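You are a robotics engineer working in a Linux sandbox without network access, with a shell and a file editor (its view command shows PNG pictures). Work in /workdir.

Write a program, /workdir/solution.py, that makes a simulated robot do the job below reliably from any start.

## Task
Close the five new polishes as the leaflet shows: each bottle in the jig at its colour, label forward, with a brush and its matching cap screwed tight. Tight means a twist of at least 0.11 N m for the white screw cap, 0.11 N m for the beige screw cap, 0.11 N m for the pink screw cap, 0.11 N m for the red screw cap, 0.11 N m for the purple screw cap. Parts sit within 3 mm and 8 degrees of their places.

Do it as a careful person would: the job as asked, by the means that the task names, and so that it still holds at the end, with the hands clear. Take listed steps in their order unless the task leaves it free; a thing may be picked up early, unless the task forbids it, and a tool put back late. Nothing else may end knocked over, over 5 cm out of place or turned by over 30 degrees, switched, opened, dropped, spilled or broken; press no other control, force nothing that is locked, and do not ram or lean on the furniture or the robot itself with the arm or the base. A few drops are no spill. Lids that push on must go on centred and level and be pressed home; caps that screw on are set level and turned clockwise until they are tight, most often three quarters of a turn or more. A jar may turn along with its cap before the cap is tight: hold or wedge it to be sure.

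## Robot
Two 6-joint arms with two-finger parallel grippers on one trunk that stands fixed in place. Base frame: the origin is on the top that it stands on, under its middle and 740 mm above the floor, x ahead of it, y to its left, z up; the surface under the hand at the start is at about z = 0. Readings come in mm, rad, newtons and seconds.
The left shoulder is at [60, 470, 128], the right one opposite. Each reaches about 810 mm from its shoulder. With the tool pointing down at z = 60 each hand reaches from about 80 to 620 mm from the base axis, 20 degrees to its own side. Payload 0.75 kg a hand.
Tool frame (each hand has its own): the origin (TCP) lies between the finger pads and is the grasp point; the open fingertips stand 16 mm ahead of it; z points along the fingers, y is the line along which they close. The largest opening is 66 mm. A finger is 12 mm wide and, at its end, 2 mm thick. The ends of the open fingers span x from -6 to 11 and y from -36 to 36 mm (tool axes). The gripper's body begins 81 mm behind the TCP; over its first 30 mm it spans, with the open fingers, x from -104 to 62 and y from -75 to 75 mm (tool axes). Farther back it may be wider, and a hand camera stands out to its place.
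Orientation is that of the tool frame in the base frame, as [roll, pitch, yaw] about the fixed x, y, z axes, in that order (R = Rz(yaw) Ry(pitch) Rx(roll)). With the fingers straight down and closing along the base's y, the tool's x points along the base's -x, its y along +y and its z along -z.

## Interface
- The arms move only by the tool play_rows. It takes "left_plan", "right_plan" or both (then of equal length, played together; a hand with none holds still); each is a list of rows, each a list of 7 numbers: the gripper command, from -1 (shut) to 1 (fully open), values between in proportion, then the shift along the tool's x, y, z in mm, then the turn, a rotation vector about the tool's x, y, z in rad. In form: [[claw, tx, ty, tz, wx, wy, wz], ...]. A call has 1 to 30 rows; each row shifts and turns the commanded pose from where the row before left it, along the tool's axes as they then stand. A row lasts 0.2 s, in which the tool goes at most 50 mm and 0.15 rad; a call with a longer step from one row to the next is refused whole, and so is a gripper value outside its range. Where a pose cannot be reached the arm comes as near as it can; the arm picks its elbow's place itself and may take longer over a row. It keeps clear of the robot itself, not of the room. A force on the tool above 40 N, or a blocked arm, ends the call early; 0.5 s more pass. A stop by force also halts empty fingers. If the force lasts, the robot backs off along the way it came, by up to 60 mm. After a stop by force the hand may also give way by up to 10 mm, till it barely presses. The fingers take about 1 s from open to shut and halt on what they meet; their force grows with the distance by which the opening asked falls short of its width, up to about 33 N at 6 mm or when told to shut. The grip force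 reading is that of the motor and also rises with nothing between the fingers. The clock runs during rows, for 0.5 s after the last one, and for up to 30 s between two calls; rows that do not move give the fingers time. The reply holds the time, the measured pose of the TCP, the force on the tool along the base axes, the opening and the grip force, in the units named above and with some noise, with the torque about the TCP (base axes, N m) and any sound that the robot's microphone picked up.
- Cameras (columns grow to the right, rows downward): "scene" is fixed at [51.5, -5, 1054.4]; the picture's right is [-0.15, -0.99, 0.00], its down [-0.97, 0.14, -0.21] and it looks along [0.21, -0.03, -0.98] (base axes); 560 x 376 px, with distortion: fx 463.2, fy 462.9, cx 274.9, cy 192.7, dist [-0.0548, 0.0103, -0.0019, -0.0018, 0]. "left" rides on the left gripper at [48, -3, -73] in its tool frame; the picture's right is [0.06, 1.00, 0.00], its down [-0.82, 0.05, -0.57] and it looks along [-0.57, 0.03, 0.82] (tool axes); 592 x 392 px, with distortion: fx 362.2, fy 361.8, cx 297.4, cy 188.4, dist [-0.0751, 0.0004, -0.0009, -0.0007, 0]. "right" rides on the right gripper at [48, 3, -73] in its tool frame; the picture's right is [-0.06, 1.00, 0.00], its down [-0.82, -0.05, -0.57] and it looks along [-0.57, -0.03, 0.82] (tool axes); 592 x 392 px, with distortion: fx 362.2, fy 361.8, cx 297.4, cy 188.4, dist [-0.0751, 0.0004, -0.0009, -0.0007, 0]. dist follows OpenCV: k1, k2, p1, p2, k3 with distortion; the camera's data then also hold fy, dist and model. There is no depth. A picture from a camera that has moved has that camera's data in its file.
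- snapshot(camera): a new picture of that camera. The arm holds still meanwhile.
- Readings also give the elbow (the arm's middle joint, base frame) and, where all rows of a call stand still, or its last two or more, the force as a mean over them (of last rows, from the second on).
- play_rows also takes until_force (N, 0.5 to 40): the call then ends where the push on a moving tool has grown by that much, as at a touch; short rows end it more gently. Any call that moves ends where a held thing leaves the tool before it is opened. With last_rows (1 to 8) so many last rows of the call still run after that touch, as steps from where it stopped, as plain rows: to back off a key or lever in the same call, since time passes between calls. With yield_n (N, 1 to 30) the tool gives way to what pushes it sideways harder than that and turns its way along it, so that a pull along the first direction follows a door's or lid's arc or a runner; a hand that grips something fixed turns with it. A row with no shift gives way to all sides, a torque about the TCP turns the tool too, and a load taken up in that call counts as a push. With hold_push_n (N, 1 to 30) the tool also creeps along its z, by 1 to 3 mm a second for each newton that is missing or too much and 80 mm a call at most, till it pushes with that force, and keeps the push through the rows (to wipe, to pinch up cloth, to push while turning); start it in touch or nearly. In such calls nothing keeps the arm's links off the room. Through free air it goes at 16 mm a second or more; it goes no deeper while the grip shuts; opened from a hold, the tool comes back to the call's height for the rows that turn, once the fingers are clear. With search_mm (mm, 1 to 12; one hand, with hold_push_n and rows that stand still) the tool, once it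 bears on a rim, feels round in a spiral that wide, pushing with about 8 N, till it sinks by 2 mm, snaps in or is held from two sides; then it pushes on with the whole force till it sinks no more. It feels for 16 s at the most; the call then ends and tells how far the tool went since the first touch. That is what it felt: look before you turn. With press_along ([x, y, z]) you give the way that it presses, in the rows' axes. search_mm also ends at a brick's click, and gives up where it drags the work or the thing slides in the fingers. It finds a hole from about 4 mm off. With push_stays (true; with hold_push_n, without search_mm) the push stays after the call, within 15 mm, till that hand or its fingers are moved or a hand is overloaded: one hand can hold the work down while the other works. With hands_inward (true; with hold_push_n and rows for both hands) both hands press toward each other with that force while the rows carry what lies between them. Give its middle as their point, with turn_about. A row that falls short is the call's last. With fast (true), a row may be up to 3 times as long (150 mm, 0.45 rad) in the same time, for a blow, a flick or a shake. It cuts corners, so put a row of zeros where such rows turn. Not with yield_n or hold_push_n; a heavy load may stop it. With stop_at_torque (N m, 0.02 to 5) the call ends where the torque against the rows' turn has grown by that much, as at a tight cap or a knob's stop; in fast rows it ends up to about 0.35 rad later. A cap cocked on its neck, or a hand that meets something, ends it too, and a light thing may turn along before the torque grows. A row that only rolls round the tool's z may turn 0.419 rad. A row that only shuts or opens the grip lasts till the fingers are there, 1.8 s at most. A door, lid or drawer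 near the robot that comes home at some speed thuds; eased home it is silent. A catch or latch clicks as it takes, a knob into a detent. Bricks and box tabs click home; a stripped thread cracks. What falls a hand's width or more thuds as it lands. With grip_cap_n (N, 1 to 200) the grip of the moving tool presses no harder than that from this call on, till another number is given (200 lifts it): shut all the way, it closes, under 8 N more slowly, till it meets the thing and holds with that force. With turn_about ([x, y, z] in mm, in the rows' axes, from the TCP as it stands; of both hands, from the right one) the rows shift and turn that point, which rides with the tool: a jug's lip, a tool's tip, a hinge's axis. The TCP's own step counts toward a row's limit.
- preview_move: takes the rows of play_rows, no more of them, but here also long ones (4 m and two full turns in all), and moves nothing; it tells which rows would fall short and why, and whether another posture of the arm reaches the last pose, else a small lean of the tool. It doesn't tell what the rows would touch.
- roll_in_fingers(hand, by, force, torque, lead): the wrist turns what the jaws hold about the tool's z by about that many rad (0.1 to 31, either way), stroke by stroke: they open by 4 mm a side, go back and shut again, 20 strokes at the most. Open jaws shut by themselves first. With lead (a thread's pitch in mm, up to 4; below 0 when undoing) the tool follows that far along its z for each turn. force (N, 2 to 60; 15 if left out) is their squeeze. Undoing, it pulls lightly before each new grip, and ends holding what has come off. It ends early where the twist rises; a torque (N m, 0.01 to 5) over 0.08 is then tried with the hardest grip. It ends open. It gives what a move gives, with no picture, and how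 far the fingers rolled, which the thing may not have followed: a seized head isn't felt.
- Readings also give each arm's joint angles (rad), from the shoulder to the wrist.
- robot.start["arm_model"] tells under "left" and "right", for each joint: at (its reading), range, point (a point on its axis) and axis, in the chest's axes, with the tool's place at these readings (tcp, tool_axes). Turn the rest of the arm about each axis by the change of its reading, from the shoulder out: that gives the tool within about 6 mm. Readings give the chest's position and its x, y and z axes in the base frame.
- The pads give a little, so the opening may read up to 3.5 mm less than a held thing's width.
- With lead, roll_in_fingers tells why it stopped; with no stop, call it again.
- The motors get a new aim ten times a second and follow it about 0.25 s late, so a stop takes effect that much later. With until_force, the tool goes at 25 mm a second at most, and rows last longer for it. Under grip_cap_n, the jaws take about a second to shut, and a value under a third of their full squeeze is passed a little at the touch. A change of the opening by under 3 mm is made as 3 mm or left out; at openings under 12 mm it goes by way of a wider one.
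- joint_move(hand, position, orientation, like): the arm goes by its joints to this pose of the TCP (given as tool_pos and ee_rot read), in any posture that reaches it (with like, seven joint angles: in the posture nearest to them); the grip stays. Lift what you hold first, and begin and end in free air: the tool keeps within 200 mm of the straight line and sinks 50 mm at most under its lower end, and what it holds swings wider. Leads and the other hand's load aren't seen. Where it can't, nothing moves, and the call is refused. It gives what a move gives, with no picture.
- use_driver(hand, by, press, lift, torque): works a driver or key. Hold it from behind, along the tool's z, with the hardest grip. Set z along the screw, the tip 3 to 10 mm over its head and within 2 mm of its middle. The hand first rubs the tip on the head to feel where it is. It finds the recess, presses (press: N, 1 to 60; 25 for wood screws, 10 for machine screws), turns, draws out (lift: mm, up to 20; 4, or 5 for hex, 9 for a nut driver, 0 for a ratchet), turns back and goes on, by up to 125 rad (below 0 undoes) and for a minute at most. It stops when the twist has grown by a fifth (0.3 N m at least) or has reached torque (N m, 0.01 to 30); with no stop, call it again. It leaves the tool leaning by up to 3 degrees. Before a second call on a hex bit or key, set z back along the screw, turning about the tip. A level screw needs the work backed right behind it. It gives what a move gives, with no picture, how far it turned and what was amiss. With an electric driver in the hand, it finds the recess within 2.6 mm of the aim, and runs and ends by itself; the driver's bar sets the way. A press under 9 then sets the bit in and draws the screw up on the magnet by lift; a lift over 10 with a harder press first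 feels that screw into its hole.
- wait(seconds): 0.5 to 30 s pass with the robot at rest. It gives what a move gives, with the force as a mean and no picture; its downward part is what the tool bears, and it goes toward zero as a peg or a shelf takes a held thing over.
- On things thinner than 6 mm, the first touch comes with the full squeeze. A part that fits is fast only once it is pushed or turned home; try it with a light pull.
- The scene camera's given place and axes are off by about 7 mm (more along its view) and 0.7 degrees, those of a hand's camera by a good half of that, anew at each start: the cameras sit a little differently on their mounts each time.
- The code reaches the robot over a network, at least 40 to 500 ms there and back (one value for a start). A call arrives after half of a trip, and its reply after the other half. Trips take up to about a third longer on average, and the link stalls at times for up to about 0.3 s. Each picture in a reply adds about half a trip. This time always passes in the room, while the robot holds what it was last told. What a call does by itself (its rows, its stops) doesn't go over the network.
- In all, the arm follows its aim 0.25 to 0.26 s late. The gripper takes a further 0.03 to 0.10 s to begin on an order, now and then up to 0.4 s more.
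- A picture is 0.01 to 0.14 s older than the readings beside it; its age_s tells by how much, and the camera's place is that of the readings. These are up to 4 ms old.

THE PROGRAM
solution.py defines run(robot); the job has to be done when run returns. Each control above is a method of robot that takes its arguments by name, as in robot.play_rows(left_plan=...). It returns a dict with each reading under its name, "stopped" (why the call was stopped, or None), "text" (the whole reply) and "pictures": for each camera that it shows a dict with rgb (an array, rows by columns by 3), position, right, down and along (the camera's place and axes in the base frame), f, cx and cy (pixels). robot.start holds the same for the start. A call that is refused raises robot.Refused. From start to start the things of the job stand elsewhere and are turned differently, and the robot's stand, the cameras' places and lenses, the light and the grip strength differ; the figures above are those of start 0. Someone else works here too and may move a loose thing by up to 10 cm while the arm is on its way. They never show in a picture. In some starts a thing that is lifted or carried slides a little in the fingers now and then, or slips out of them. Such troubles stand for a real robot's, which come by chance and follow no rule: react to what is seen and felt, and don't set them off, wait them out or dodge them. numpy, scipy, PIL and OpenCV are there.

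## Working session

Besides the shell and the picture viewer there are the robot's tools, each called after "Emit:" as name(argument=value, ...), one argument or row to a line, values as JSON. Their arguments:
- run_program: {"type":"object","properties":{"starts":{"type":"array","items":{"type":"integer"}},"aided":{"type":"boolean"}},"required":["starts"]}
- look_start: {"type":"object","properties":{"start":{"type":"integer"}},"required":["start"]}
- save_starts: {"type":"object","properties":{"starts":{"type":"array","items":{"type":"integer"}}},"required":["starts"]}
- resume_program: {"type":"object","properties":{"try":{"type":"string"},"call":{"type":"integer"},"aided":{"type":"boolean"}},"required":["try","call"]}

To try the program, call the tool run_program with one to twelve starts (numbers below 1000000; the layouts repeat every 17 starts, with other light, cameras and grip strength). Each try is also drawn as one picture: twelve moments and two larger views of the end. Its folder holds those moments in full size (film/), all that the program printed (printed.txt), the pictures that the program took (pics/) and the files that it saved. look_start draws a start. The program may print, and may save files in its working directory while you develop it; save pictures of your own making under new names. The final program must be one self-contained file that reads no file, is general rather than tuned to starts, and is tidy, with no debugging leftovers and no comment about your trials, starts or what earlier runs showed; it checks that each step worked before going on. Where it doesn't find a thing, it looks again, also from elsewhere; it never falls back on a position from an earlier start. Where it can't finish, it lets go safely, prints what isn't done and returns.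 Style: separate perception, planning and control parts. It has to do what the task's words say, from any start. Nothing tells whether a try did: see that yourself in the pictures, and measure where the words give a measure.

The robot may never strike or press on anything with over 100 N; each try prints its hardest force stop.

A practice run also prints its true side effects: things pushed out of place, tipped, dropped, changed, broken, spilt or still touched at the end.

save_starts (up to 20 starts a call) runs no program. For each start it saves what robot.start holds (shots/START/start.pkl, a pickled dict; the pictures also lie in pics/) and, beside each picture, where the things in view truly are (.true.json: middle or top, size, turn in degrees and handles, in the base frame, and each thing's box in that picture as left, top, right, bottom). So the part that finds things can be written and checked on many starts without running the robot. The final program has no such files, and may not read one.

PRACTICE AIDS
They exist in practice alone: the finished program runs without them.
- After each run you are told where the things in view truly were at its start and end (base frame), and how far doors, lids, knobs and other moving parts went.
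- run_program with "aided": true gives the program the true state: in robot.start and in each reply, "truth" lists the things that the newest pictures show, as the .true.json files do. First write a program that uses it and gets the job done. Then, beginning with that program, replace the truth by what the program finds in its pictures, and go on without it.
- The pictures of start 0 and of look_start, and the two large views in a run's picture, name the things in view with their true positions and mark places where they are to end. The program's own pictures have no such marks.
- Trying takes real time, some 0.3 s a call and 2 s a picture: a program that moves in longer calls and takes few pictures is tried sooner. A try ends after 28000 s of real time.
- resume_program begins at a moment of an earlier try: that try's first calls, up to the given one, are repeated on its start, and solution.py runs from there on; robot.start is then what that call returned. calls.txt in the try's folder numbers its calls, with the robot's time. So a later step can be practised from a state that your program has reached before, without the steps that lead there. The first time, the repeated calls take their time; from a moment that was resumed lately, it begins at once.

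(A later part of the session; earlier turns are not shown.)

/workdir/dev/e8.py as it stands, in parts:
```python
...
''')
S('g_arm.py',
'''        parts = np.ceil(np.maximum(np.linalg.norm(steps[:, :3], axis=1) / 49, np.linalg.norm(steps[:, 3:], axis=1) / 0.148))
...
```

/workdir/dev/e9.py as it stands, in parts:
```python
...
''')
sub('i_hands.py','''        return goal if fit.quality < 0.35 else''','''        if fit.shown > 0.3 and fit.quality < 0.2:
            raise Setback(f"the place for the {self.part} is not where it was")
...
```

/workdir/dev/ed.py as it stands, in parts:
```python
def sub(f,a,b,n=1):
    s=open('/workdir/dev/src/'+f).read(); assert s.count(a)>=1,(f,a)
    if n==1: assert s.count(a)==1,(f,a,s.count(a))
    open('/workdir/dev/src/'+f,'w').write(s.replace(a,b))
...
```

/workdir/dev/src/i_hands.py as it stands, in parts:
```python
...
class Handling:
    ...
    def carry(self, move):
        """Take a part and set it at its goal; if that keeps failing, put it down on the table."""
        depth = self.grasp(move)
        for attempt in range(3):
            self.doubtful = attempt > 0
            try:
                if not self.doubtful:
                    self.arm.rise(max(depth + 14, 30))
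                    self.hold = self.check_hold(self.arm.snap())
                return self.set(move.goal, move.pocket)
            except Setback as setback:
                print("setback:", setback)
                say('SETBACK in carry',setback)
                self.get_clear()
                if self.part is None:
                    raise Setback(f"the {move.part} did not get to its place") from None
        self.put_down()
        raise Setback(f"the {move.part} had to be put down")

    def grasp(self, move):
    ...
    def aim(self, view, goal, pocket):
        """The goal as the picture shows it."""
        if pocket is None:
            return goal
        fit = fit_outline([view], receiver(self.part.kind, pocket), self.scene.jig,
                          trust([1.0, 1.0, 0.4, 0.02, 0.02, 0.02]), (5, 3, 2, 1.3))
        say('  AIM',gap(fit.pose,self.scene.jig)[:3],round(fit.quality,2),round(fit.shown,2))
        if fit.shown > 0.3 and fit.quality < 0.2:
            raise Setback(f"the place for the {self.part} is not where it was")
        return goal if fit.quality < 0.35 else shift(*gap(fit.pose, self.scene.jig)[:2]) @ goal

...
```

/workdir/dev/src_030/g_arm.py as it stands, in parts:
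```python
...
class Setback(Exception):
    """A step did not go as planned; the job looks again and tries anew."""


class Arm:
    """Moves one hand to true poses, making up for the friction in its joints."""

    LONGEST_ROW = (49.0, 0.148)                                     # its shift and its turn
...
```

```bash
cd /workdir/runs; for d in 031_*; do echo "== $d"; grep -h "SHIFT\|JIG" $d/out.txt | cut -c1-170; done; echo; grep -n -B22 -A12 "beige cap does not go in" 031_start300000/out.txt | grep -v " alt \|evidence" | cut -c1-250; echo; grep -n -B14 -A3 "does not get down" 031_start300001/out.txt | cut -c1-250
```

```text
== 031_start300000
[81] SHIFT [292.29  -0.09   0.  ] -89.84239519407478 believed [268.08 -14.17   0.  ] -84.5532647614227 purple bottle
[182]   JIG (array([24.04, 14.07, -0.16, -0.31,  0.62, -5.28]), 0.73)
[191]   JIG ANEW [292.31  -0.18   0.13] -89.86212881543604 0.8 3
== 031_start300001
[203] SHIFT [244.16  47.48   0.  ] -90.62793139484661 believed [196.93  47.49   0.  ] -91.53230558943658 beige bottle
[261]   JIG (array([47.18, -0.12,  0.01, -0.34, -0.05,  0.88]), 0.76)
[268]   JIG ANEW [244.12  47.19  -0.09] -90.61434129540893 0.8 3
[294]   JIG (array([-0.09,  0.19,  0.16,  0.16,  0.65, -0.03]), 0.8)
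== 031_start300002
[380] SHIFT [251.21  51.72   0.  ] -89.6091879845654 believed [202.34  25.27   0.  ] -94.90497032897518 brush
[435]   JIG (array([48.73, 26.32, -0.21,  0.07,  0.36,  5.28]), 0.71)
[443]   JIG ANEW [251.14  51.66   0.28] -89.63154329225057 0.79 3
== 031_start300003
[509] SHIFT [219.03  15.91   0.  ] 9.0429384396343 believed [256.77  52.17   0.  ] 11.039174389515248 purple cap
[581]   JIG (array([-37.68, -36.5 ,   0.48,  -0.08,  -0.17,  -2.03]), 0.7)
[588]   JIG ANEW [219.36  15.94  -0.04] 8.944829296239135 0.74 3
[924]   JIG (array([ 0.28,  0.49,  0.31,  0.72, -0.25,  0.1 ]), 0.73)
== 031_start300004
[796] SHIFT [300.24  99.8    0.  ] -89.96144792758602 believed [326.78 107.68   0.  ] -84.15320599438844 purple cap
[851]   JIG (array([-27.06,  -7.88,  -0.17,   0.11,   1.35,  -5.8 ]), 0.75)
[859]   JIG ANEW [300.35  99.73   0.2 ] -89.97056066746669 0.67 3
== 031_start300007
[413] SHIFT [253.39  51.27   0.  ] -90.01221682842585 believed [299.22  23.72   0.  ] -84.37750199670275 brush
[483]   JIG (array([-45.83,  27.27,   0.03,  -0.  ,   0.37,  -5.61]), 0.81)
[490]   JIG ANEW [253.38  51.09  -0.08] -90.0079251680923 0.78 3
[884]   JIG (array([ 0.22,  0.12,  0.38, -0.01,  0.26, -0.02]), 0.73)
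== 031_start300008
[104]   JIG (array([-0.07, -0.08, -0.14, -0.  ,  0.27,  0.02]), 0.75)
[611] SHIFT [326.61  -8.02   0.  ] 115.62888791558822 believed [262.33 -22.38   0.  ] 107.29537213151272 red cap
[667]   JIG (array([64.06, 14.3 ,  0.72, -0.21,  0.43,  8.31]), 0.71)
[675]   JIG ANEW [326.77  -8.12   0.15] 115.56337153130805 0.72 3
== 031_start300009
[508]   JIG (array([-0.22, -0.07,  0.32,  0.1 ,  0.13, -0.07]), 0.79)
[678] SHIFT [252.69  49.2    0.  ] -89.94248454927292 believed [320.73  16.73   0.  ] -80.3012831693153 pink cap
[764]   JIG (array([-68.17,  32.25,   0.24,  -0.02,  -0.01,  -9.58]), 0.72)
[772]   JIG ANEW [252.8   49.13   0.23] -89.93491841884442 0.74 3

558-[714]   HOLD beige cap [ 0.9   0.24 -0.5  -0.   -0.35 -0.  ]  [-0.5763, -0.0, 0.8173, -14.6617, 0.0, 1.0, -0.0, 0.0, -0.8173, -0.0, -0.5763, 23.079]
559-[717]    descend 32.5 0.4/31.5(-1.0,0N) [ 0.7 -0.2  0.7]
561-[718]   HOLD beige cap [ 0.36  0.12 -0.63 -0.04  0.02 -0.05]  [-0.5712, 0.0001, 0.8208, -13.8368, 0.0, 1.0, -0.0001, 0.2412, -0.8208, -0.0, -0.5712, 22.4687]
562-[718]   AIM [-1.02  0.05  0.01] 0.69 0.33
563-[718]   over 28.5 [ 0.37 -0.41 32.14]
564-[720]    descend 28.5 1.0/31.1(+2.6,2N) 0.6/24.8(-1.1,-2N) [ 0.2 -0.1  0.1]
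566-[721]   HOLD beige cap [ 0.38  0.11 -0.69 -0.03 -0.04 -0.04]  [-0.5712, 0.0001, 0.8208, -13.8368, 0.0, 1.0, -0.0001, 0.2412, -0.8208, -0.0, -0.5712, 22.4687]
567-[721]   AIM [-0.76 -0.07  0.01] 0.7 0.24
568-[721]   over 20.5 [-0.08 -0.41 24.81]
569-[723]    descend 20.5 0.7/21.7(+1.2,-2N) 1.2/19.4(-0.3,-2N) [-0.2  0.3 -0.5]
570-[725]    centre 1.2/0.0 1.0/-0.7 0.6/-0.3
572-[726]   HOLD beige cap [ 0.38  0.11 -0.69 -0.02 -0.07 -0.03]  [-0.5712, 0.0001, 0.8208, -13.8368, 0.0, 1.0, -0.0001, 0.2412, -0.8208, -0.0, -0.5712, 22.4687]
573-[726]   AIM [-1.2  -0.13 -0.04] 0.77 0.18
574-[726]   over 20.5 [ 0.19 -0.5  19.11]
575-[728]    descend 0.0 2.4/17.9(+3.6,0N) 2.7/16.3(+6.4,3N) [-0.4  0.6  0.1]
576-[729]   FELT [ 1.95  3.93 16.29] ht tool went since the first touch: [0.0, 2.1, 0.0] chest position: [0.1, -0.1, 127.8] chest axes: [[1.0, 0.0, 0.0], [0.0, 1.0, 0.0], [0.0, 0.0, 1.0]]
577-[730]    descend 0.0 4.1/16.1(+3.9,8N) [ 0.2  0.7 -0.2]
578-[731]   FELT [ 1.84  4.84 16.08] ht tool went since the first touch: [0.3, 1.8, 0.1] chest position: [0.1, -0.1, 127.8] chest axes: [[1.0, 0.0, 0.0], [0.0, 1.0, 0.0], [0.0, 0.0, 1.0]]
579-[733]    descend 0.0 2.0/16.3(+4.3,5N) 3.6/16.1(+8.1,13N) [-0.4  1.  -1.1]
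580:[734] SETBACK in carry the beige cap does not go in
581-[741]    descend 32.5 0.5/38.9(-1.2,2N) 1.4/33.6(+1.1,2N) 0.5/31.0(-0.6,2N) [ 0.1  0.1 -0.1]
583-[742]   HOLD beige cap [ 0.42  0.12 -0.77 -0.02 -0.21 -0.03]  [-0.5712, 0.0001, 0.8208, -13.8368, 0.0, 1.0, -0.0001, 0.2412, -0.8208, -0.0, -0.5712, 22.4687]
584-[742]   AIM [-0.43 -0.64  0.  ] 0.68 0.35
585-[742]   over 28.5 [ 0.25  0.22 31.81]
586-[744]    descend 28.5 0.3/29.5(+1.0,2N) 0.5/27.8(+0.3,2N) [-0.   0.1  0.1]
588-[745]   HOLD beige cap [ 0.4   0.1  -0.74 -0.02 -0.27 -0.03]  [-0.5712, 0.0001, 0.8208, -13.8368, 0.0, 1.0, -0.0001, 0.2412, -0.8208, -0.0, -0.5712, 22.4687]
589-[745]   AIM [-0.69 -0.58  0.  ] 0.66 0.33
590-[745]   over 20.5 [ 0.24  0.39 27.76]
591-[747]    descend 20.5 0.2/23.8(-0.4,3N) 1.4/20.7(+0.2,2N) [-0.2 -0.1 -0.2]
592-[749]    centre 1.4/0.0 1.0/-2.5 0.5/-1.2

198-[256] SETBACK the beige bottle had to be put down
199-[261]   JIG (array([47.18, -0.12,  0.01, -0.34, -0.05,  0.88]), 0.76)
200-[268]   JIG ANEW [244.12  47.19  -0.09] -90.61434129540893 0.8 3
201-[271]   follow beige bottle 0 True 0.0 [ 0.19 -3.85  0.54] [ 0.01 -0.    0.04 -0.   -0.03  1.24] 0.74
202-[271]   evidence beige bottle [ 0.   0.  -1.6 -1.6] False
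203-[274]   follow beige bottle 1 True 0.0 [-0.37 -0.43 -0.04] [-0.6  -0.16 -0.2   0.    0.05  0.68] 0.79
204-[274]   evidence beige bottle [ 1.6 -1.6 -1.6 -1.6] True
205-[274] MOVE beige bottle 1 left  -0.0 0.0 0.0 True 3.0 [309.82  -4.29  26.  ]
206-[278]   follow beige bottle 2 False 0.0 [ 0.25  0.43 -0.26] [ 0.28  0.3   0.33  0.02  0.04 -1.55] 0.81
207-[280]    descend 24 0.7/25.1(+1.1,0N) 1.3/24.3(+1.2,-0N) [-0.3 -0.  -0.2]
208-[281]   follow beige bottle 3 False 0.0 [-0.    0.24 -0.01] [ 0.05  0.17  0.14  0.05  0.09 -0.25] 0.82
209-[282]    centre 1.5/0.0 0.7/0.2
210-[287]    descend 0.0 2.8/20.0(+0.4,-0N) 0.5/14.4(-0.6,-1N) 1.4/12.3(+2.7,-0N) 2.3/11.0(+5.5,0N) 1.9/-5.0(-5.0,1N) [-0.2 -0.2 -0. ]
211-[289]    centre 1.9/0.0 1.8/-0.3 0.3/-0.7
212:[289] SETBACK the hand does not get down to the beige bottle
213-[294]   JIG (array([-0.09,  0.19,  0.16,  0.16,  0.65, -0.03]), 0.8)
214-[297]   follow beige bottle 0 True 0.0 [ 0.05  0.05 -0.05] [-0.08 -0.24 -0.15  0.03  0.01 -1.26] 0.74
215-[297]   evidence beige bottle [ 3.  -2.  -1.6 -1.6] True
```

```bash
cd /workdir/dev && cat > e10.py <<'E'
from ed import *
sub('g_arm.py','''    """A step did not go as planned; the job looks again and tries anew."""
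''','''    """A step did not go as planned; the job looks again and tries anew."""


class PlaceGone(Setback):
    """What is to take the held part is not where it was, so that there is no use in trying again there."""
''')
sub('i_hands.py','''raise Setback(f"the place for the {self.part} is not''','''raise PlaceGone(f"the place for the {self.part} is not''')
sub('i_hands.py','''did not get to its place") from None
''','''did not get to its place") from None
                if isinstance(setback, PlaceGone):
                    break
''')
E
python e10.py; python final.py /tmp/f.py; sh build.sh; grep -n -A24 "def carry" /tmp/f.py
```

```text
2258 lines; longest 120
[]
2322 ../solution.py
1959:    def carry(self, move):
1960-        """Take a part and set it at its goal; if that keeps failing, put it down on the table."""
1961-        depth = self.grasp(move)
1962-        for attempt in range(3):
1963-            self.doubtful = attempt > 0
1964-            try:
1965-                if not self.doubtful:
1966-                    self.arm.rise(max(depth + 14, 30))
1967-                    self.hold = self.check_hold(self.arm.snap())
1968-                return self.set(move.goal, move.pocket)
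1969-            except Setback as setback:
1970-                print("setback:", setback)
1971-                self.get_clear()
1972-                if self.part is None:
1973-                    raise Setback(f"the {move.part} did not get to its place") from None
1974-                if isinstance(setback, PlaceGone):
1975-                    break
1976-        self.put_down()
1977-        raise Setback(f"the {move.part} had to be put down")
1978-
1979-    def grasp(self, move):
1980-        """Close the fingers on a part, following it by sight on the way down; return how deep it sits in a hole."""
1981-        part, kind, arm = move.part, move.part.kind, self.robot.arm_of(move.model)
1982-        arm.model.mishaps.append(part.pose @ move.grip)
1983-        self.begin(arm, part.pose @ move.grip, move.style)
```

Emit:
run_program(
  starts=[216,217,218,219,220,233,234,235,236,237,242,247],
  aided=false,
)

```text
start 216: the program ran to its end; ended at 1753 s after 1037 calls; force stops 0; side effects: none; picture: runs/032_start216/film.png
truly, at the start (base frame, mm): capping jig middle [277.0, 39.0, 12.0], turned 19.0 degrees; square white bottle middle [284.0, 304.0, 34.0], turned 82.0 degrees; polish brush middle [353.0, -144.0, 38.0], turned -90.0 degrees; square beige bottle middle [347.0, 265.0, 34.0], turned -84.0 degrees; polish brush middle [353.0, -181.0, 38.0], turned -90.0 degrees; square pink bottle middle [287.0, 381.0, 34.0], turned -114.0 degrees; polish brush middle [353.0, -218.0, 38.0], turned -90.0 degrees; square red bottle middle [340.0, 327.0, 34.0], turned -84.0 degrees; polish brush middle [353.0, -255.0, 38.0], turned -90.0 degrees; square purple bottle middle [275.0, 257.0, 34.0], turned -84.0 degrees; polish brush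 middle [353.0, -292.0, 38.0], turned -90.0 degrees; white screw cap middle [236.0, -239.0, 19.0], turned -134.0 degrees; beige screw cap middle [196.0, -67.0, 11.0], turned 139.0 degrees; pink screw cap middle [150.0, -324.0, 11.0], turned -8.0 degrees; red screw cap middle [193.0, -152.0, 11.0], turned 168.0 degrees; purple screw cap middle [319.0, -213.0, 19.0], turned 49.0 degrees
truly, at the end (base frame, mm): capping jig middle [277.0, 39.0, 12.0], turned 19.0 degrees; square white bottle middle [173.0, 10.0, 36.0], turned 17.0 degrees; polish brush middle [172.0, 10.0, 45.0], turned -134.0 degrees; square beige bottle middle [224.0, 27.0, 36.0], turned 17.0 degrees; square pink bottle middle [275.0, 45.0, 36.0], turned 17.0 degrees; square red bottle middle [326.0, 62.0, 36.0], turned 17.0 degrees; square purple bottle middle [377.0, 80.0, 36.0], turned 16.0 degrees; white screw cap middle [173.0, 10.0, 65.0], turned -178.0 degrees; beige screw cap middle [224.0, 27.0, 65.0], turned -136.0 degrees; pink screw cap middle [275.0, 45.0, 65.0], turned -54.0 degrees; red screw cap middle [326.0, 62.0, 65.0], turned -133.0 degrees; purple screw cap middle [377.0, 80.0, 65.0], turned 163.0 degrees; bottle board middle [304.0, 323.0, 4.0], turned -84.0 degrees; cap board middle [309.0, -219.0, 27.0], turned -90.0 degrees; swatch display leaflet middle [409.0, -840.0, 153.0], turned -90.0 degrees
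setback: the left arm was stopped: stopped in row 10 (left hand): the held thing left the tool; the commanded pose is now the measured one
setback: the red bottle did not get to its place
setback: something was moved near the white cap
white polish: closed
beige polish: closed
pink polish: closed
red polish: closed
purple polish: closed

start 217: the program ran to its end; ended at 1679 s after 950 calls; force stops 0; side effects: none; picture: runs/032_start217/film.png
truly, at the start (base frame, mm): capping jig middle [275.0, 51.0, 12.0], turned 83.0 degrees; square white bottle middle [247.0, 307.0, 34.0], turned 149.0 degrees; polish brush middle [303.0, -144.0, 38.0], turned -90.0 degrees; square beige bottle middle [296.0, 256.0, 34.0], turned -90.0 degrees; polish brush middle [303.0, -181.0, 38.0], turned -90.0 degrees; square pink bottle middle [224.0, 380.0, 34.0], turned -90.0 degrees; polish brush middle [303.0, -218.0, 38.0], turned -90.0 degrees; square red bottle middle [296.0, 318.0, 34.0], turned -90.0 degrees; polish brush middle [303.0, -255.0, 38.0], turned -90.0 degrees; square purple bottle middle [224.0, 256.0, 34.0], turned -90.0 degrees; polish brush middle [303.0, -292.0, 38.0], turned -90.0 degrees; white screw cap middle [186.0, -284.0, 19.0], turned 42.0 degrees; beige screw cap middle [148.0, -220.0, 11.0], turned -118.0 degrees; pink screw cap middle [134.0, -339.0, 11.0], turned 55.0 degrees; red screw cap middle [221.0, -137.0, 19.0], turned -7.0 degrees; purple screw cap middle [240.0, -218.0, 24.0], turned -90.0 degrees
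truly, at the end (base frame, mm): capping jig middle [275.0, 51.0, 12.0], turned 83.0 degrees; square white bottle middle [256.0, -55.0, 36.0], turned 81.0 degrees; square beige bottle middle [263.0, -1.0, 36.0], turned 81.0 degrees; square pink bottle middle [269.0, 52.0, 36.0], turned 81.0 degrees; polish brush middle [263.0, -1.0, 45.0], turned -47.0 degrees; square red bottle middle [275.0, 106.0, 36.0], turned 81.0 degrees; polish brush middle [269.0, 52.0, 45.0], turned -53.0 degrees; square purple bottle middle [282.0, 159.0, 36.0], turned 81.0 degrees; white screw cap middle [256.0, -55.0, 65.0], turned 122.0 degrees; beige screw cap middle [263.0, -1.0, 65.0], turned -103.0 degrees; pink screw cap middle [269.0, 52.0, 65.0], turned -94.0 degrees; red screw cap middle [275.0, 106.0, 65.0], turned 4.0 degrees; purple screw cap middle [282.0, 159.0, 65.0], turned 18.0 degrees; bottle board middle [260.0, 318.0, 4.0], turned -90.0 degrees; cap board middle [258.0, -220.0, 27.0], turned -90.0 degrees; swatch display leaflet middle [359.0, -840.0, 153.0], turned -90.0 degrees
white polish: closed
beige polish: closed
pink polish: closed
red polish: closed
purple polish: closed

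start 218: the program ran to its end; ended at 1594 s after 933 calls; force stops 0; side effects: none; picture: runs/032_start218/film.png
truly, at the start (base frame, mm): capping jig middle [200.0, 0.0, 12.0], turned -90.0 degrees; square white bottle middle [179.0, 251.0, 34.0], turned -176.0 degrees; polish brush middle [222.0, -194.0, 38.0], turned -97.0 degrees; square beige bottle middle [246.0, 206.0, 34.0], turned -90.0 degrees; polish brush middle [217.0, -231.0, 38.0], turned -97.0 degrees; square pink bottle middle [174.0, 330.0, 34.0], turned -90.0 degrees; polish brush middle [213.0, -267.0, 38.0], turned -97.0 degrees; square red bottle middle [246.0, 268.0, 34.0], turned -90.0 degrees; polish brush middle [208.0, -304.0, 38.0], turned -97.0 degrees; square purple bottle middle [174.0, 206.0, 34.0], turned -90.0 degrees; polish brush middle [203.0, -341.0, 38.0], turned -97.0 degrees; white screw cap middle [290.0, -405.0, 11.0], turned -48.0 degrees; beige screw cap middle [160.0, -184.0, 24.0], turned -97.0 degrees; pink screw cap middle [216.0, -422.0, 11.0], turned 51.0 degrees; red screw cap middle [124.0, -216.0, 24.0], turned -97.0 degrees; purple screw cap middle [165.0, -319.0, 19.0], turned -118.0 degrees
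truly, at the end (base frame, mm): capping jig middle [200.0, 0.0, 12.0], turned -90.0 degrees; square white bottle middle [206.0, 108.0, 36.0], turned -92.0 degrees; square beige bottle middle [206.0, 54.0, 36.0], turned -91.0 degrees; square pink bottle middle [206.0, 0.0, 36.0], turned -92.0 degrees; square red bottle middle [206.0, -54.0, 36.0], turned -92.0 degrees; square purple bottle middle [206.0, -108.0, 36.0], turned -92.0 degrees; white screw cap middle [206.0, 108.0, 65.0], turned -162.0 degrees; beige screw cap middle [206.0, 54.0, 65.0], turned 65.0 degrees; pink screw cap middle [206.0, 0.0, 65.0], turned -163.0 degrees; red screw cap middle [206.0, -54.0, 65.0], turned 100.0 degrees; purple screw cap middle [206.0, -108.0, 65.0], turned 131.0 degrees; cap board middle [169.0, -263.0, 27.0], turned -98.0 degrees; bottle board middle [210.0, 268.0, 4.0], turned -90.0 degrees
white polish: closed
beige polish: closed
pink polish: closed
red polish: closed
purple polish: closed

start 219: the program ran to its end; ended at 1695 s after 893 calls; force stops 0; side effects: none; picture: runs/032_start219/film.png
truly, at the start (base frame, mm): capping jig middle [235.0, 56.0, 12.0], turned -150.0 degrees; square white bottle middle [224.0, 318.0, 34.0], turned -90.0 degrees; polish brush middle [303.0, -144.0, 38.0], turned -90.0 degrees; square beige bottle middle [276.0, 257.0, 34.0], turned 152.0 degrees; polish brush middle [303.0, -181.0, 38.0], turned -90.0 degrees; square pink bottle middle [245.0, 379.0, 34.0], turned 145.0 degrees; polish brush middle [303.0, -218.0, 38.0], turned -90.0 degrees; square red bottle middle [296.0, 353.0, 34.0], turned 6.0 degrees; polish brush middle [303.0, -255.0, 38.0], turned -90.0 degrees; square purple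 bottle middle [224.0, 256.0, 34.0], turned -90.0 degrees; polish brush middle [303.0, -292.0, 38.0], turned -90.0 degrees; white screw cap middle [165.0, -235.0, 16.0], turned 155.0 degrees; beige screw cap middle [157.0, -100.0, 11.0], turned 149.0 degrees; pink screw cap middle [90.0, -338.0, 11.0], turned -103.0 degrees; red screw cap middle [271.0, -65.0, 11.0], turned -11.0 degrees; purple screw cap middle [254.0, -181.0, 19.0], turned -49.0 degrees
truly, at the end (base frame, mm): capping jig middle [235.0, 56.0, 12.0], turned -150.0 degrees; square white bottle middle [331.0, 105.0, 36.0], turned -152.0 degrees; square beige bottle middle [285.0, 78.0, 36.0], turned -152.0 degrees; square pink bottle middle [239.0, 51.0, 36.0], turned -150.0 degrees; square red bottle middle [191.0, 24.0, 36.0], turned -152.0 degrees; polish brush middle [239.0, 51.0, 45.0], turned 133.0 degrees; square purple bottle middle [145.0, -3.0, 36.0], turned -152.0 degrees; white screw cap middle [331.0, 105.0, 65.0], turned 161.0 degrees; beige screw cap middle [285.0, 78.0, 65.0], turned 165.0 degrees; pink screw cap middle [239.0, 51.0, 65.0], turned 101.0 degrees; red screw cap middle [191.0, 24.0, 65.0], turned -84.0 degrees; purple screw cap middle [145.0, -3.0, 65.0], turned -138.0 degrees; bottle board middle [260.0, 318.0, 4.0], turned -90.0 degrees; cap board middle [259.0, -219.0, 27.0], turned -90.0 degrees
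white polish: closed
beige polish: closed
pink polish: closed
red polish: closed
purple polish: closed

start 220: the program ran to its end; ended at 1840 s after 1049 calls; force stops 0; side effects: none; picture: runs/032_start220/film.png
truly, at the start (base frame, mm): capping jig middle [224.0, 70.0, 12.0], turned -70.0 degrees; square white bottle middle [224.0, 318.0, 34.0], turned -90.0 degrees; polish brush middle [303.0, -144.0, 38.0], turned -90.0 degrees; square beige bottle middle [296.0, 256.0, 34.0], turned -90.0 degrees; polish brush middle [303.0, -181.0, 38.0], turned -90.0 degrees; square pink bottle middle [224.0, 380.0, 34.0], turned -90.0 degrees; polish brush middle [303.0, -218.0, 38.0], turned -90.0 degrees; square red bottle middle [296.0, 318.0, 34.0], turned -90.0 degrees; polish brush middle [303.0, -255.0, 38.0], turned -90.0 degrees; square purple bottle middle [224.0, 256.0, 34.0], turned -90.0 degrees; polish brush middle [303.0, -292.0, 38.0], turned -90.0 degrees; white screw cap middle [195.0, -272.0, 19.0], turned 134.0 degrees; beige screw cap middle [290.0, -83.0, 11.0], turned -13.0 degrees; pink screw cap middle [135.0, -324.0, 11.0], turned -35.0 degrees; red screw cap middle [99.0, -102.0, 11.0], turned 131.0 degrees; purple screw cap middle [270.0, -220.0, 19.0], turned 109.0 degrees
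truly, at the end (base frame, mm): capping jig middle [224.0, 70.0, 12.0], turned -70.0 degrees; square white bottle middle [193.0, 173.0, 36.0], turned -72.0 degrees; square beige bottle middle [212.0, 123.0, 36.0], turned -72.0 degrees; square pink bottle middle [230.0, 72.0, 36.0], turned -71.0 degrees; square red bottle middle [249.0, 21.0, 36.0], turned -72.0 degrees; square purple bottle middle [267.0, -29.0, 36.0], turned -72.0 degrees; white screw cap middle [193.0, 173.0, 65.0], turned -148.0 degrees; beige screw cap middle [212.0, 123.0, 65.0], turned 125.0 degrees; pink screw cap middle [230.0, 72.0, 65.0], turned 83.0 degrees; red screw cap middle [249.0, 21.0, 65.0], turned -10.0 degrees; purple screw cap middle [267.0, -29.0, 65.0], turned 150.0 degrees; bottle board middle [260.0, 318.0, 4.0], turned -90.0 degrees; cap board middle [259.0, -219.0, 27.0], turned -90.0 degrees; swatch display leaflet middle [359.0, -840.0, 153.0], turned -90.0 degrees; polish batch leaflet middle [479.0, 80.0, 133.0], turned -90.0 degrees
setback: something was moved near the white cap
white polish: closed
beige polish: closed
pink polish: closed
red polish: closed
purple polish: closed

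start 233: the program ran to its end; ended at 1733 s after 1002 calls; force stops 0; side effects: none; picture: runs/032_start233/film.png
truly, at the start (base frame, mm): capping jig middle [277.0, 39.0, 12.0], turned 19.0 degrees; square white bottle middle [284.0, 304.0, 34.0], turned 82.0 degrees; polish brush middle [353.0, -144.0, 38.0], turned -90.0 degrees; square beige bottle middle [346.0, 265.0, 34.0], turned -84.0 degrees; polish brush middle [353.0, -181.0, 38.0], turned -90.0 degrees; square pink bottle middle [287.0, 381.0, 34.0], turned -114.0 degrees; polish brush middle [353.0, -218.0, 38.0], turned -90.0 degrees; square red bottle middle [340.0, 327.0, 34.0], turned -84.0 degrees; polish brush middle [353.0, -255.0, 38.0], turned -90.0 degrees; square purple bottle middle [275.0, 257.0, 34.0], turned -84.0 degrees; polish brush middle [353.0, -292.0, 38.0], turned -90.0 degrees; white screw cap middle [236.0, -239.0, 19.0], turned -134.0 degrees; beige screw cap middle [196.0, -67.0, 11.0], turned 139.0 degrees; pink screw cap middle [150.0, -324.0, 11.0], turned -8.0 degrees; red screw cap middle [193.0, -151.0, 11.0], turned 168.0 degrees; purple screw cap middle [319.0, -213.0, 19.0], turned 49.0 degrees
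truly, at the end (base frame, mm): capping jig middle [277.0, 39.0, 12.0], turned 19.0 degrees; square white bottle middle [173.0, 10.0, 36.0], turned 17.0 degrees; square beige bottle middle [224.0, 28.0, 36.0], turned 18.0 degrees; square pink bottle middle [275.0, 45.0, 36.0], turned 17.0 degrees; polish brush middle [224.0, 27.0, 45.0], turned 38.0 degrees; square red bottle middle [326.0, 63.0, 36.0], turned 17.0 degrees; square purple bottle middle [377.0, 80.0, 36.0], turned 17.0 degrees; white screw cap middle [173.0, 10.0, 65.0], turned 180.0 degrees; beige screw cap middle [224.0, 28.0, 65.0], turned 157.0 degrees; pink screw cap middle [275.0, 45.0, 65.0], turned -139.0 degrees; red screw cap middle [326.0, 63.0, 65.0], turned -134.0 degrees; purple screw cap middle [377.0, 80.0, 65.0], turned 133.0 degrees; bottle board middle [304.0, 323.0, 4.0], turned -84.0 degrees; cap board middle [309.0, -219.0, 27.0], turned -90.0 degrees; swatch display leaflet middle [409.0, -840.0, 153.0], turned -90.0 degrees
setback: the left arm was stopped: stopped in row 5 (left hand): the held thing left the tool; the commanded pose is now the measured one
setback: the beige bottle did not get to its place
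white polish: closed
beige polish: closed
pink polish: closed
red polish: closed
purple polish: closed

start 234: the program ran to its end; ended at 1498 s after 887 calls; force stops 0; side effects: none; picture: runs/032_start234/film.png
truly, at the start (base frame, mm): capping jig middle [275.0, 51.0, 12.0], turned 83.0 degrees; square white bottle middle [247.0, 307.0, 34.0], turned 149.0 degrees; polish brush middle [303.0, -144.0, 38.0], turned -90.0 degrees; square beige bottle middle [296.0, 256.0, 34.0], turned -90.0 degrees; polish brush middle [303.0, -181.0, 38.0], turned -90.0 degrees; square pink bottle middle [224.0, 380.0, 34.0], turned -90.0 degrees; polish brush middle [303.0, -218.0, 38.0], turned -90.0 degrees; square red bottle middle [296.0, 318.0, 34.0], turned -90.0 degrees; polish brush middle [303.0, -255.0, 38.0], turned -90.0 degrees; square purple bottle middle [224.0, 256.0, 34.0], turned -90.0 degrees; polish brush middle [303.0, -292.0, 38.0], turned -90.0 degrees; white screw cap middle [186.0, -284.0, 19.0], turned 42.0 degrees; beige screw cap middle [148.0, -220.0, 11.0], turned -118.0 degrees; pink screw cap middle [134.0, -339.0, 11.0], turned 55.0 degrees; red screw cap middle [221.0, -137.0, 19.0], turned -7.0 degrees; purple screw cap middle [240.0, -218.0, 24.0], turned -90.0 degrees
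truly, at the end (base frame, mm): capping jig middle [275.0, 51.0, 12.0], turned 83.0 degrees; square white bottle middle [256.0, -55.0, 36.0], turned 81.0 degrees; square beige bottle middle [263.0, -2.0, 36.0], turned 81.0 degrees; square pink bottle middle [269.0, 52.0, 36.0], turned 81.0 degrees; polish brush middle [269.0, 52.0, 45.0], turned -64.0 degrees; square red bottle middle [275.0, 106.0, 36.0], turned 81.0 degrees; polish brush middle [262.0, -2.0, 45.0], turned -71.0 degrees; square purple bottle middle [282.0, 159.0, 36.0], turned 81.0 degrees; white screw cap middle [256.0, -55.0, 65.0], turned 138.0 degrees; beige screw cap middle [263.0, -2.0, 65.0], turned -102.0 degrees; pink screw cap middle [269.0, 52.0, 65.0], turned -107.0 degrees; red screw cap middle [275.0, 106.0, 65.0], turned -178.0 degrees; purple screw cap middle [282.0, 159.0, 65.0], turned 48.0 degrees; bottle board middle [260.0, 318.0, 4.0], turned -90.0 degrees; cap board middle [259.0, -219.0, 27.0], turned -90.0 degrees; polish batch leaflet middle [527.0, 99.0, 133.0], turned -100.0 degrees
white polish: closed
beige polish: closed
pink polish: closed
red polish: closed
purple polish: closed

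start 235: the program ran to its end; ended at 1675 s after 945 calls; force stops 0; side effects: none; picture: runs/032_start235/film.png
truly, at the start (base frame, mm): capping jig middle [200.0, 0.0, 12.0], turned -90.0 degrees; square white bottle middle [179.0, 251.0, 34.0], turned -176.0 degrees; polish brush middle [222.0, -194.0, 38.0], turned -97.0 degrees; square beige bottle middle [246.0, 206.0, 34.0], turned -90.0 degrees; polish brush middle [217.0, -231.0, 38.0], turned -97.0 degrees; square pink bottle middle [174.0, 330.0, 34.0], turned -90.0 degrees; polish brush middle [213.0, -267.0, 38.0], turned -97.0 degrees; square red bottle middle [246.0, 268.0, 34.0], turned -90.0 degrees; polish brush middle [208.0, -304.0, 38.0], turned -97.0 degrees; square purple bottle middle [174.0, 206.0, 34.0], turned -90.0 degrees; polish brush middle [203.0, -341.0, 38.0], turned -97.0 degrees; white screw cap middle [290.0, -405.0, 11.0], turned -48.0 degrees; beige screw cap middle [160.0, -184.0, 24.0], turned -97.0 degrees; pink screw cap middle [216.0, -422.0, 11.0], turned 51.0 degrees; red screw cap middle [124.0, -216.0, 24.0], turned -97.0 degrees; purple screw cap middle [165.0, -319.0, 19.0], turned -118.0 degrees
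truly, at the end (base frame, mm): capping jig middle [200.0, 0.0, 12.0], turned -90.0 degrees; square white bottle middle [206.0, 108.0, 36.0], turned -92.0 degrees; square beige bottle middle [205.0, 54.0, 36.0], turned -90.0 degrees; square pink bottle middle [206.0, 0.0, 36.0], turned -91.0 degrees; square red bottle middle [206.0, -54.0, 36.0], turned -92.0 degrees; square purple bottle middle [206.0, -108.0, 36.0], turned -92.0 degrees; white screw cap middle [206.0, 108.0, 65.0], turned -164.0 degrees; beige screw cap middle [205.0, 54.0, 65.0], turned 122.0 degrees; pink screw cap middle [206.0, 0.0, 65.0], turned -128.0 degrees; red screw cap middle [206.0, -54.0, 65.0], turned 106.0 degrees; purple screw cap middle [206.0, -108.0, 65.0], turned -74.0 degrees; cap board middle [169.0, -264.0, 27.0], turned -98.0 degrees; bottle board middle [210.0, 268.0, 4.0], turned -90.0 degrees
setback: something was moved near the beige cap
white polish: closed
beige polish: closed
pink polish: closed
red polish: closed
purple polish: closed

start 236: the program ran to its end; ended at 1590 s after 900 calls; force stops 0; side effects: none; picture: runs/032_start236/film.png
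truly, at the start (base frame, mm): capping jig middle [235.0, 56.0, 12.0], turned -150.0 degrees; square white bottle middle [224.0, 318.0, 34.0], turned -90.0 degrees; polish brush middle [303.0, -144.0, 38.0], turned -90.0 degrees; square beige bottle middle [276.0, 257.0, 34.0], turned 152.0 degrees; polish brush middle [303.0, -181.0, 38.0], turned -90.0 degrees; square pink bottle middle [245.0, 379.0, 34.0], turned 145.0 degrees; polish brush middle [303.0, -218.0, 38.0], turned -90.0 degrees; polish brush middle [303.0, -255.0, 38.0], turned -90.0 degrees; square purple bottle middle [224.0, 256.0, 34.0], turned -90.0 degrees; polish brush middle [303.0, -292.0, 38.0], turned -90.0 degrees; white screw cap middle [165.0, -235.0, 16.0], turned 155.0 degrees; beige screw cap middle [157.0, -100.0, 11.0], turned 149.0 degrees; pink screw cap middle [90.0, -338.0, 11.0], turned -103.0 degrees; red screw cap middle [271.0, -65.0, 11.0], turned -11.0 degrees; purple screw cap middle [254.0, -181.0, 19.0], turned -49.0 degrees; polish batch leaflet middle [502.0, -2.0, 133.0], turned -84.0 degrees
truly, at the end (base frame, mm): capping jig middle [235.0, 56.0, 12.0], turned -150.0 degrees; square white bottle middle [331.0, 105.0, 36.0], turned -152.0 degrees; square beige bottle middle [285.0, 78.0, 36.0], turned -152.0 degrees; square pink bottle middle [238.0, 51.0, 36.0], turned -152.0 degrees; square red bottle middle [191.0, 24.0, 36.0], turned -152.0 degrees; square purple bottle middle [145.0, -3.0, 36.0], turned -152.0 degrees; white screw cap middle [331.0, 105.0, 65.0], turned -120.0 degrees; beige screw cap middle [285.0, 78.0, 65.0], turned 164.0 degrees; pink screw cap middle [238.0, 51.0, 65.0], turned 81.0 degrees; red screw cap middle [191.0, 24.0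, 65.0], turned -85.0 degrees; purple screw cap middle [145.0, -3.0, 65.0], turned 14.0 degrees; bottle board middle [260.0, 318.0, 4.0], turned -90.0 degrees; cap board middle [259.0, -219.0, 27.0], turned -90.0 degrees; swatch display leaflet middle [359.0, -840.0, 153.0], turned -90.0 degrees
white polish: closed
beige polish: closed
pink polish: closed
red polish: closed
purple polish: closed

start 237: the program ran to its end; ended at 1616 s after 975 calls; force stops 0; side effects: none; picture: runs/032_start237/film.png
truly, at the start (base frame, mm): capping jig middle [224.0, 70.0, 12.0], turned -70.0 degrees; square white bottle middle [224.0, 318.0, 34.0], turned -90.0 degrees; polish brush middle [303.0, -144.0, 38.0], turned -90.0 degrees; square beige bottle middle [296.0, 256.0, 34.0], turned -90.0 degrees; polish brush middle [303.0, -181.0, 38.0], turned -90.0 degrees; square pink bottle middle [224.0, 380.0, 34.0], turned -90.0 degrees; polish brush middle [303.0, -218.0, 38.0], turned -90.0 degrees; square red bottle middle [296.0, 318.0, 34.0], turned -90.0 degrees; polish brush middle [303.0, -255.0, 38.0], turned -90.0 degrees; square purple bottle middle [224.0, 256.0, 34.0], turned -90.0 degrees; polish brush middle [303.0, -292.0, 38.0], turned -90.0 degrees; white screw cap middle [195.0, -272.0, 19.0], turned 134.0 degrees; beige screw cap middle [290.0, -83.0, 11.0], turned -13.0 degrees; pink screw cap middle [135.0, -324.0, 11.0], turned -35.0 degrees; red screw cap middle [99.0, -102.0, 11.0], turned 131.0 degrees; purple screw cap middle [270.0, -220.0, 19.0], turned 109.0 degrees
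truly, at the end (base frame, mm): capping jig middle [224.0, 70.0, 12.0], turned -70.0 degrees; square white bottle middle [193.0, 173.0, 36.0], turned -72.0 degrees; square beige bottle middle [211.0, 123.0, 36.0], turned -72.0 degrees; square pink bottle middle [230.0, 72.0, 36.0], turned -72.0 degrees; square red bottle middle [249.0, 21.0, 36.0], turned -72.0 degrees; square purple bottle middle [267.0, -29.0, 36.0], turned -72.0 degrees; white screw cap middle [193.0, 173.0, 65.0], turned -150.0 degrees; beige screw cap middle [211.0, 123.0, 65.0], turned 84.0 degrees; pink screw cap middle [230.0, 72.0, 65.0], turned 90.0 degrees; red screw cap middle [249.0, 21.0, 65.0], turned -11.0 degrees; purple screw cap middle [267.0, -29.0, 65.0], turned 119.0 degrees; bottle board middle [260.0, 318.0, 4.0], turned -90.0 degrees; cap board middle [258.0, -220.0, 27.0], turned -90.0 degrees; swatch display leaflet middle [359.0, -840.0, 153.0], turned -90.0 degrees; polish batch leaflet middle [479.0, 80.0, 133.0], turned -90.0 degrees
white polish: closed
beige polish: closed
pink polish: closed
red polish: closed
purple polish: closed

start 242: the program ran to its end; ended at 1451 s after 891 calls; force stops 0; side effects: none; picture: runs/032_start242/film.png
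truly, at the start (base frame, mm): capping jig middle [217.0, 18.0, 12.0], turned 9.0 degrees; square white bottle middle [227.0, 304.0, 34.0], turned 82.0 degrees; polish brush middle [303.0, -144.0, 38.0], turned -90.0 degrees; square beige bottle middle [306.0, 281.0, 34.0], turned -60.0 degrees; polish brush middle [303.0, -181.0, 38.0], turned -90.0 degrees; square pink bottle middle [268.0, 367.0, 34.0], turned -83.0 degrees; polish brush middle [303.0, -218.0, 38.0], turned -90.0 degrees; square red bottle middle [289.0, 326.0, 34.0], turned -86.0 degrees; polish brush middle [303.0, -255.0, 38.0], turned -90.0 degrees; square purple bottle middle [222.0, 258.0, 34.0], turned -86.0 degrees; polish brush middle [303.0, -292.0, 38.0], turned -90.0 degrees; white screw cap middle [37.0, -104.0, 11.0], turned 177.0 degrees; beige screw cap middle [216.0, -133.0, 19.0], turned -53.0 degrees; pink screw cap middle [180.0, -305.0, 19.0], turned 49.0 degrees; red screw cap middle [73.0, -130.0, 11.0], turned 176.0 degrees; purple screw cap middle [240.0, -218.0, 24.0], turned -90.0 degrees
truly, at the end (base frame, mm): capping jig middle [217.0, 18.0, 12.0], turned 9.0 degrees; square white bottle middle [109.0, 7.0, 36.0], turned 7.0 degrees; square beige bottle middle [163.0, 15.0, 36.0], turned 7.0 degrees; square pink bottle middle [216.0, 24.0, 36.0], turned 7.0 degrees; square red bottle middle [269.0, 33.0, 36.0], turned 7.0 degrees; square purple bottle middle [323.0, 41.0, 36.0], turned 7.0 degrees; white screw cap middle [109.0, 7.0, 65.0], turned -54.0 degrees; beige screw cap middle [163.0, 15.0, 65.0], turned -176.0 degrees; pink screw cap middle [216.0, 24.0, 65.0], turned 168.0 degrees; red screw cap middle [269.0, 33.0, 65.0], turned 42.0 degrees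; purple screw cap middle [323.0, 41.0, 65.0], turned 17.0 degrees; bottle board middle [253.0, 323.0, 4.0], turned -86.0 degrees; cap board middle [258.0, -220.0, 27.0], turned -90.0 degrees
white polish: closed
beige polish: closed
pink polish: closed
red polish: closed
purple polish: closed

start 247: the program ran to its end; ended at 1994 s after 928 calls; force stops 0; side effects: none; picture: runs/032_start247/film.png
truly, at the start (base frame, mm): capping jig middle [324.0, -8.0, 12.0], turned 116.0 degrees; square white bottle middle [274.0, 268.0, 34.0], turned -90.0 degrees; polish brush middle [353.0, -194.0, 38.0], turned -90.0 degrees; square beige bottle middle [346.0, 206.0, 34.0], turned -90.0 degrees; polish brush middle [353.0, -231.0, 38.0], turned -90.0 degrees; polish brush middle [353.0, -268.0, 38.0], turned -90.0 degrees; square red bottle middle [343.0, 286.0, 34.0], turned -141.0 degrees; polish brush middle [353.0, -305.0, 38.0], turned -90.0 degrees; square purple bottle middle [274.0, 206.0, 34.0], turned -90.0 degrees; polish brush middle [353.0, -342.0, 38.0], turned -90.0 degrees; white screw cap middle [180.0, -401.0, 11.0], turned -141.0 degrees; beige screw cap middle [130.0, -178.0, 11.0], turned -83.0 degrees; pink screw cap middle [314.0, -422.0, 11.0], turned 93.0 degrees; red screw cap middle [211.0, -246.0, 15.0], turned 148.0 degrees; purple screw cap middle [267.0, -287.0, 19.0], turned 15.0 degrees; polish batch leaflet middle [545.0, 1.0, 133.0], turned -88.0 degrees
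truly, at the end (base frame, mm): capping jig middle [324.0, -8.0, 12.0], turned 116.0 degrees; square white bottle middle [366.0, -108.0, 36.0], turned 113.0 degrees; square beige bottle middle [342.0, -60.0, 36.0], turned 114.0 degrees; square pink bottle middle [319.0, -11.0, 36.0], turned 113.0 degrees; square red bottle middle [296.0, 38.0, 36.0], turned 113.0 degrees; square purple bottle middle [273.0, 87.0, 36.0], turned 113.0 degrees; white screw cap middle [366.0, -108.0, 65.0], turned -113.0 degrees; beige screw cap middle [342.0, -60.0, 65.0], turned -104.0 degrees; pink screw cap middle [319.0, -11.0, 65.0], turned 141.0 degrees; red screw cap middle [296.0, 38.0, 65.0], turned -178.0 degrees; purple screw cap middle [273.0, 87.0, 65.0], turned -159.0 degrees; cap board middle [309.0, -268.0, 27.0], turned -90.0 degrees; bottle board middle [310.0, 268.0, 4.0], turned -90.0 degrees
white polish: closed
beige polish: closed
pink polish: closed
red polish: closed
purple polish: closed
```

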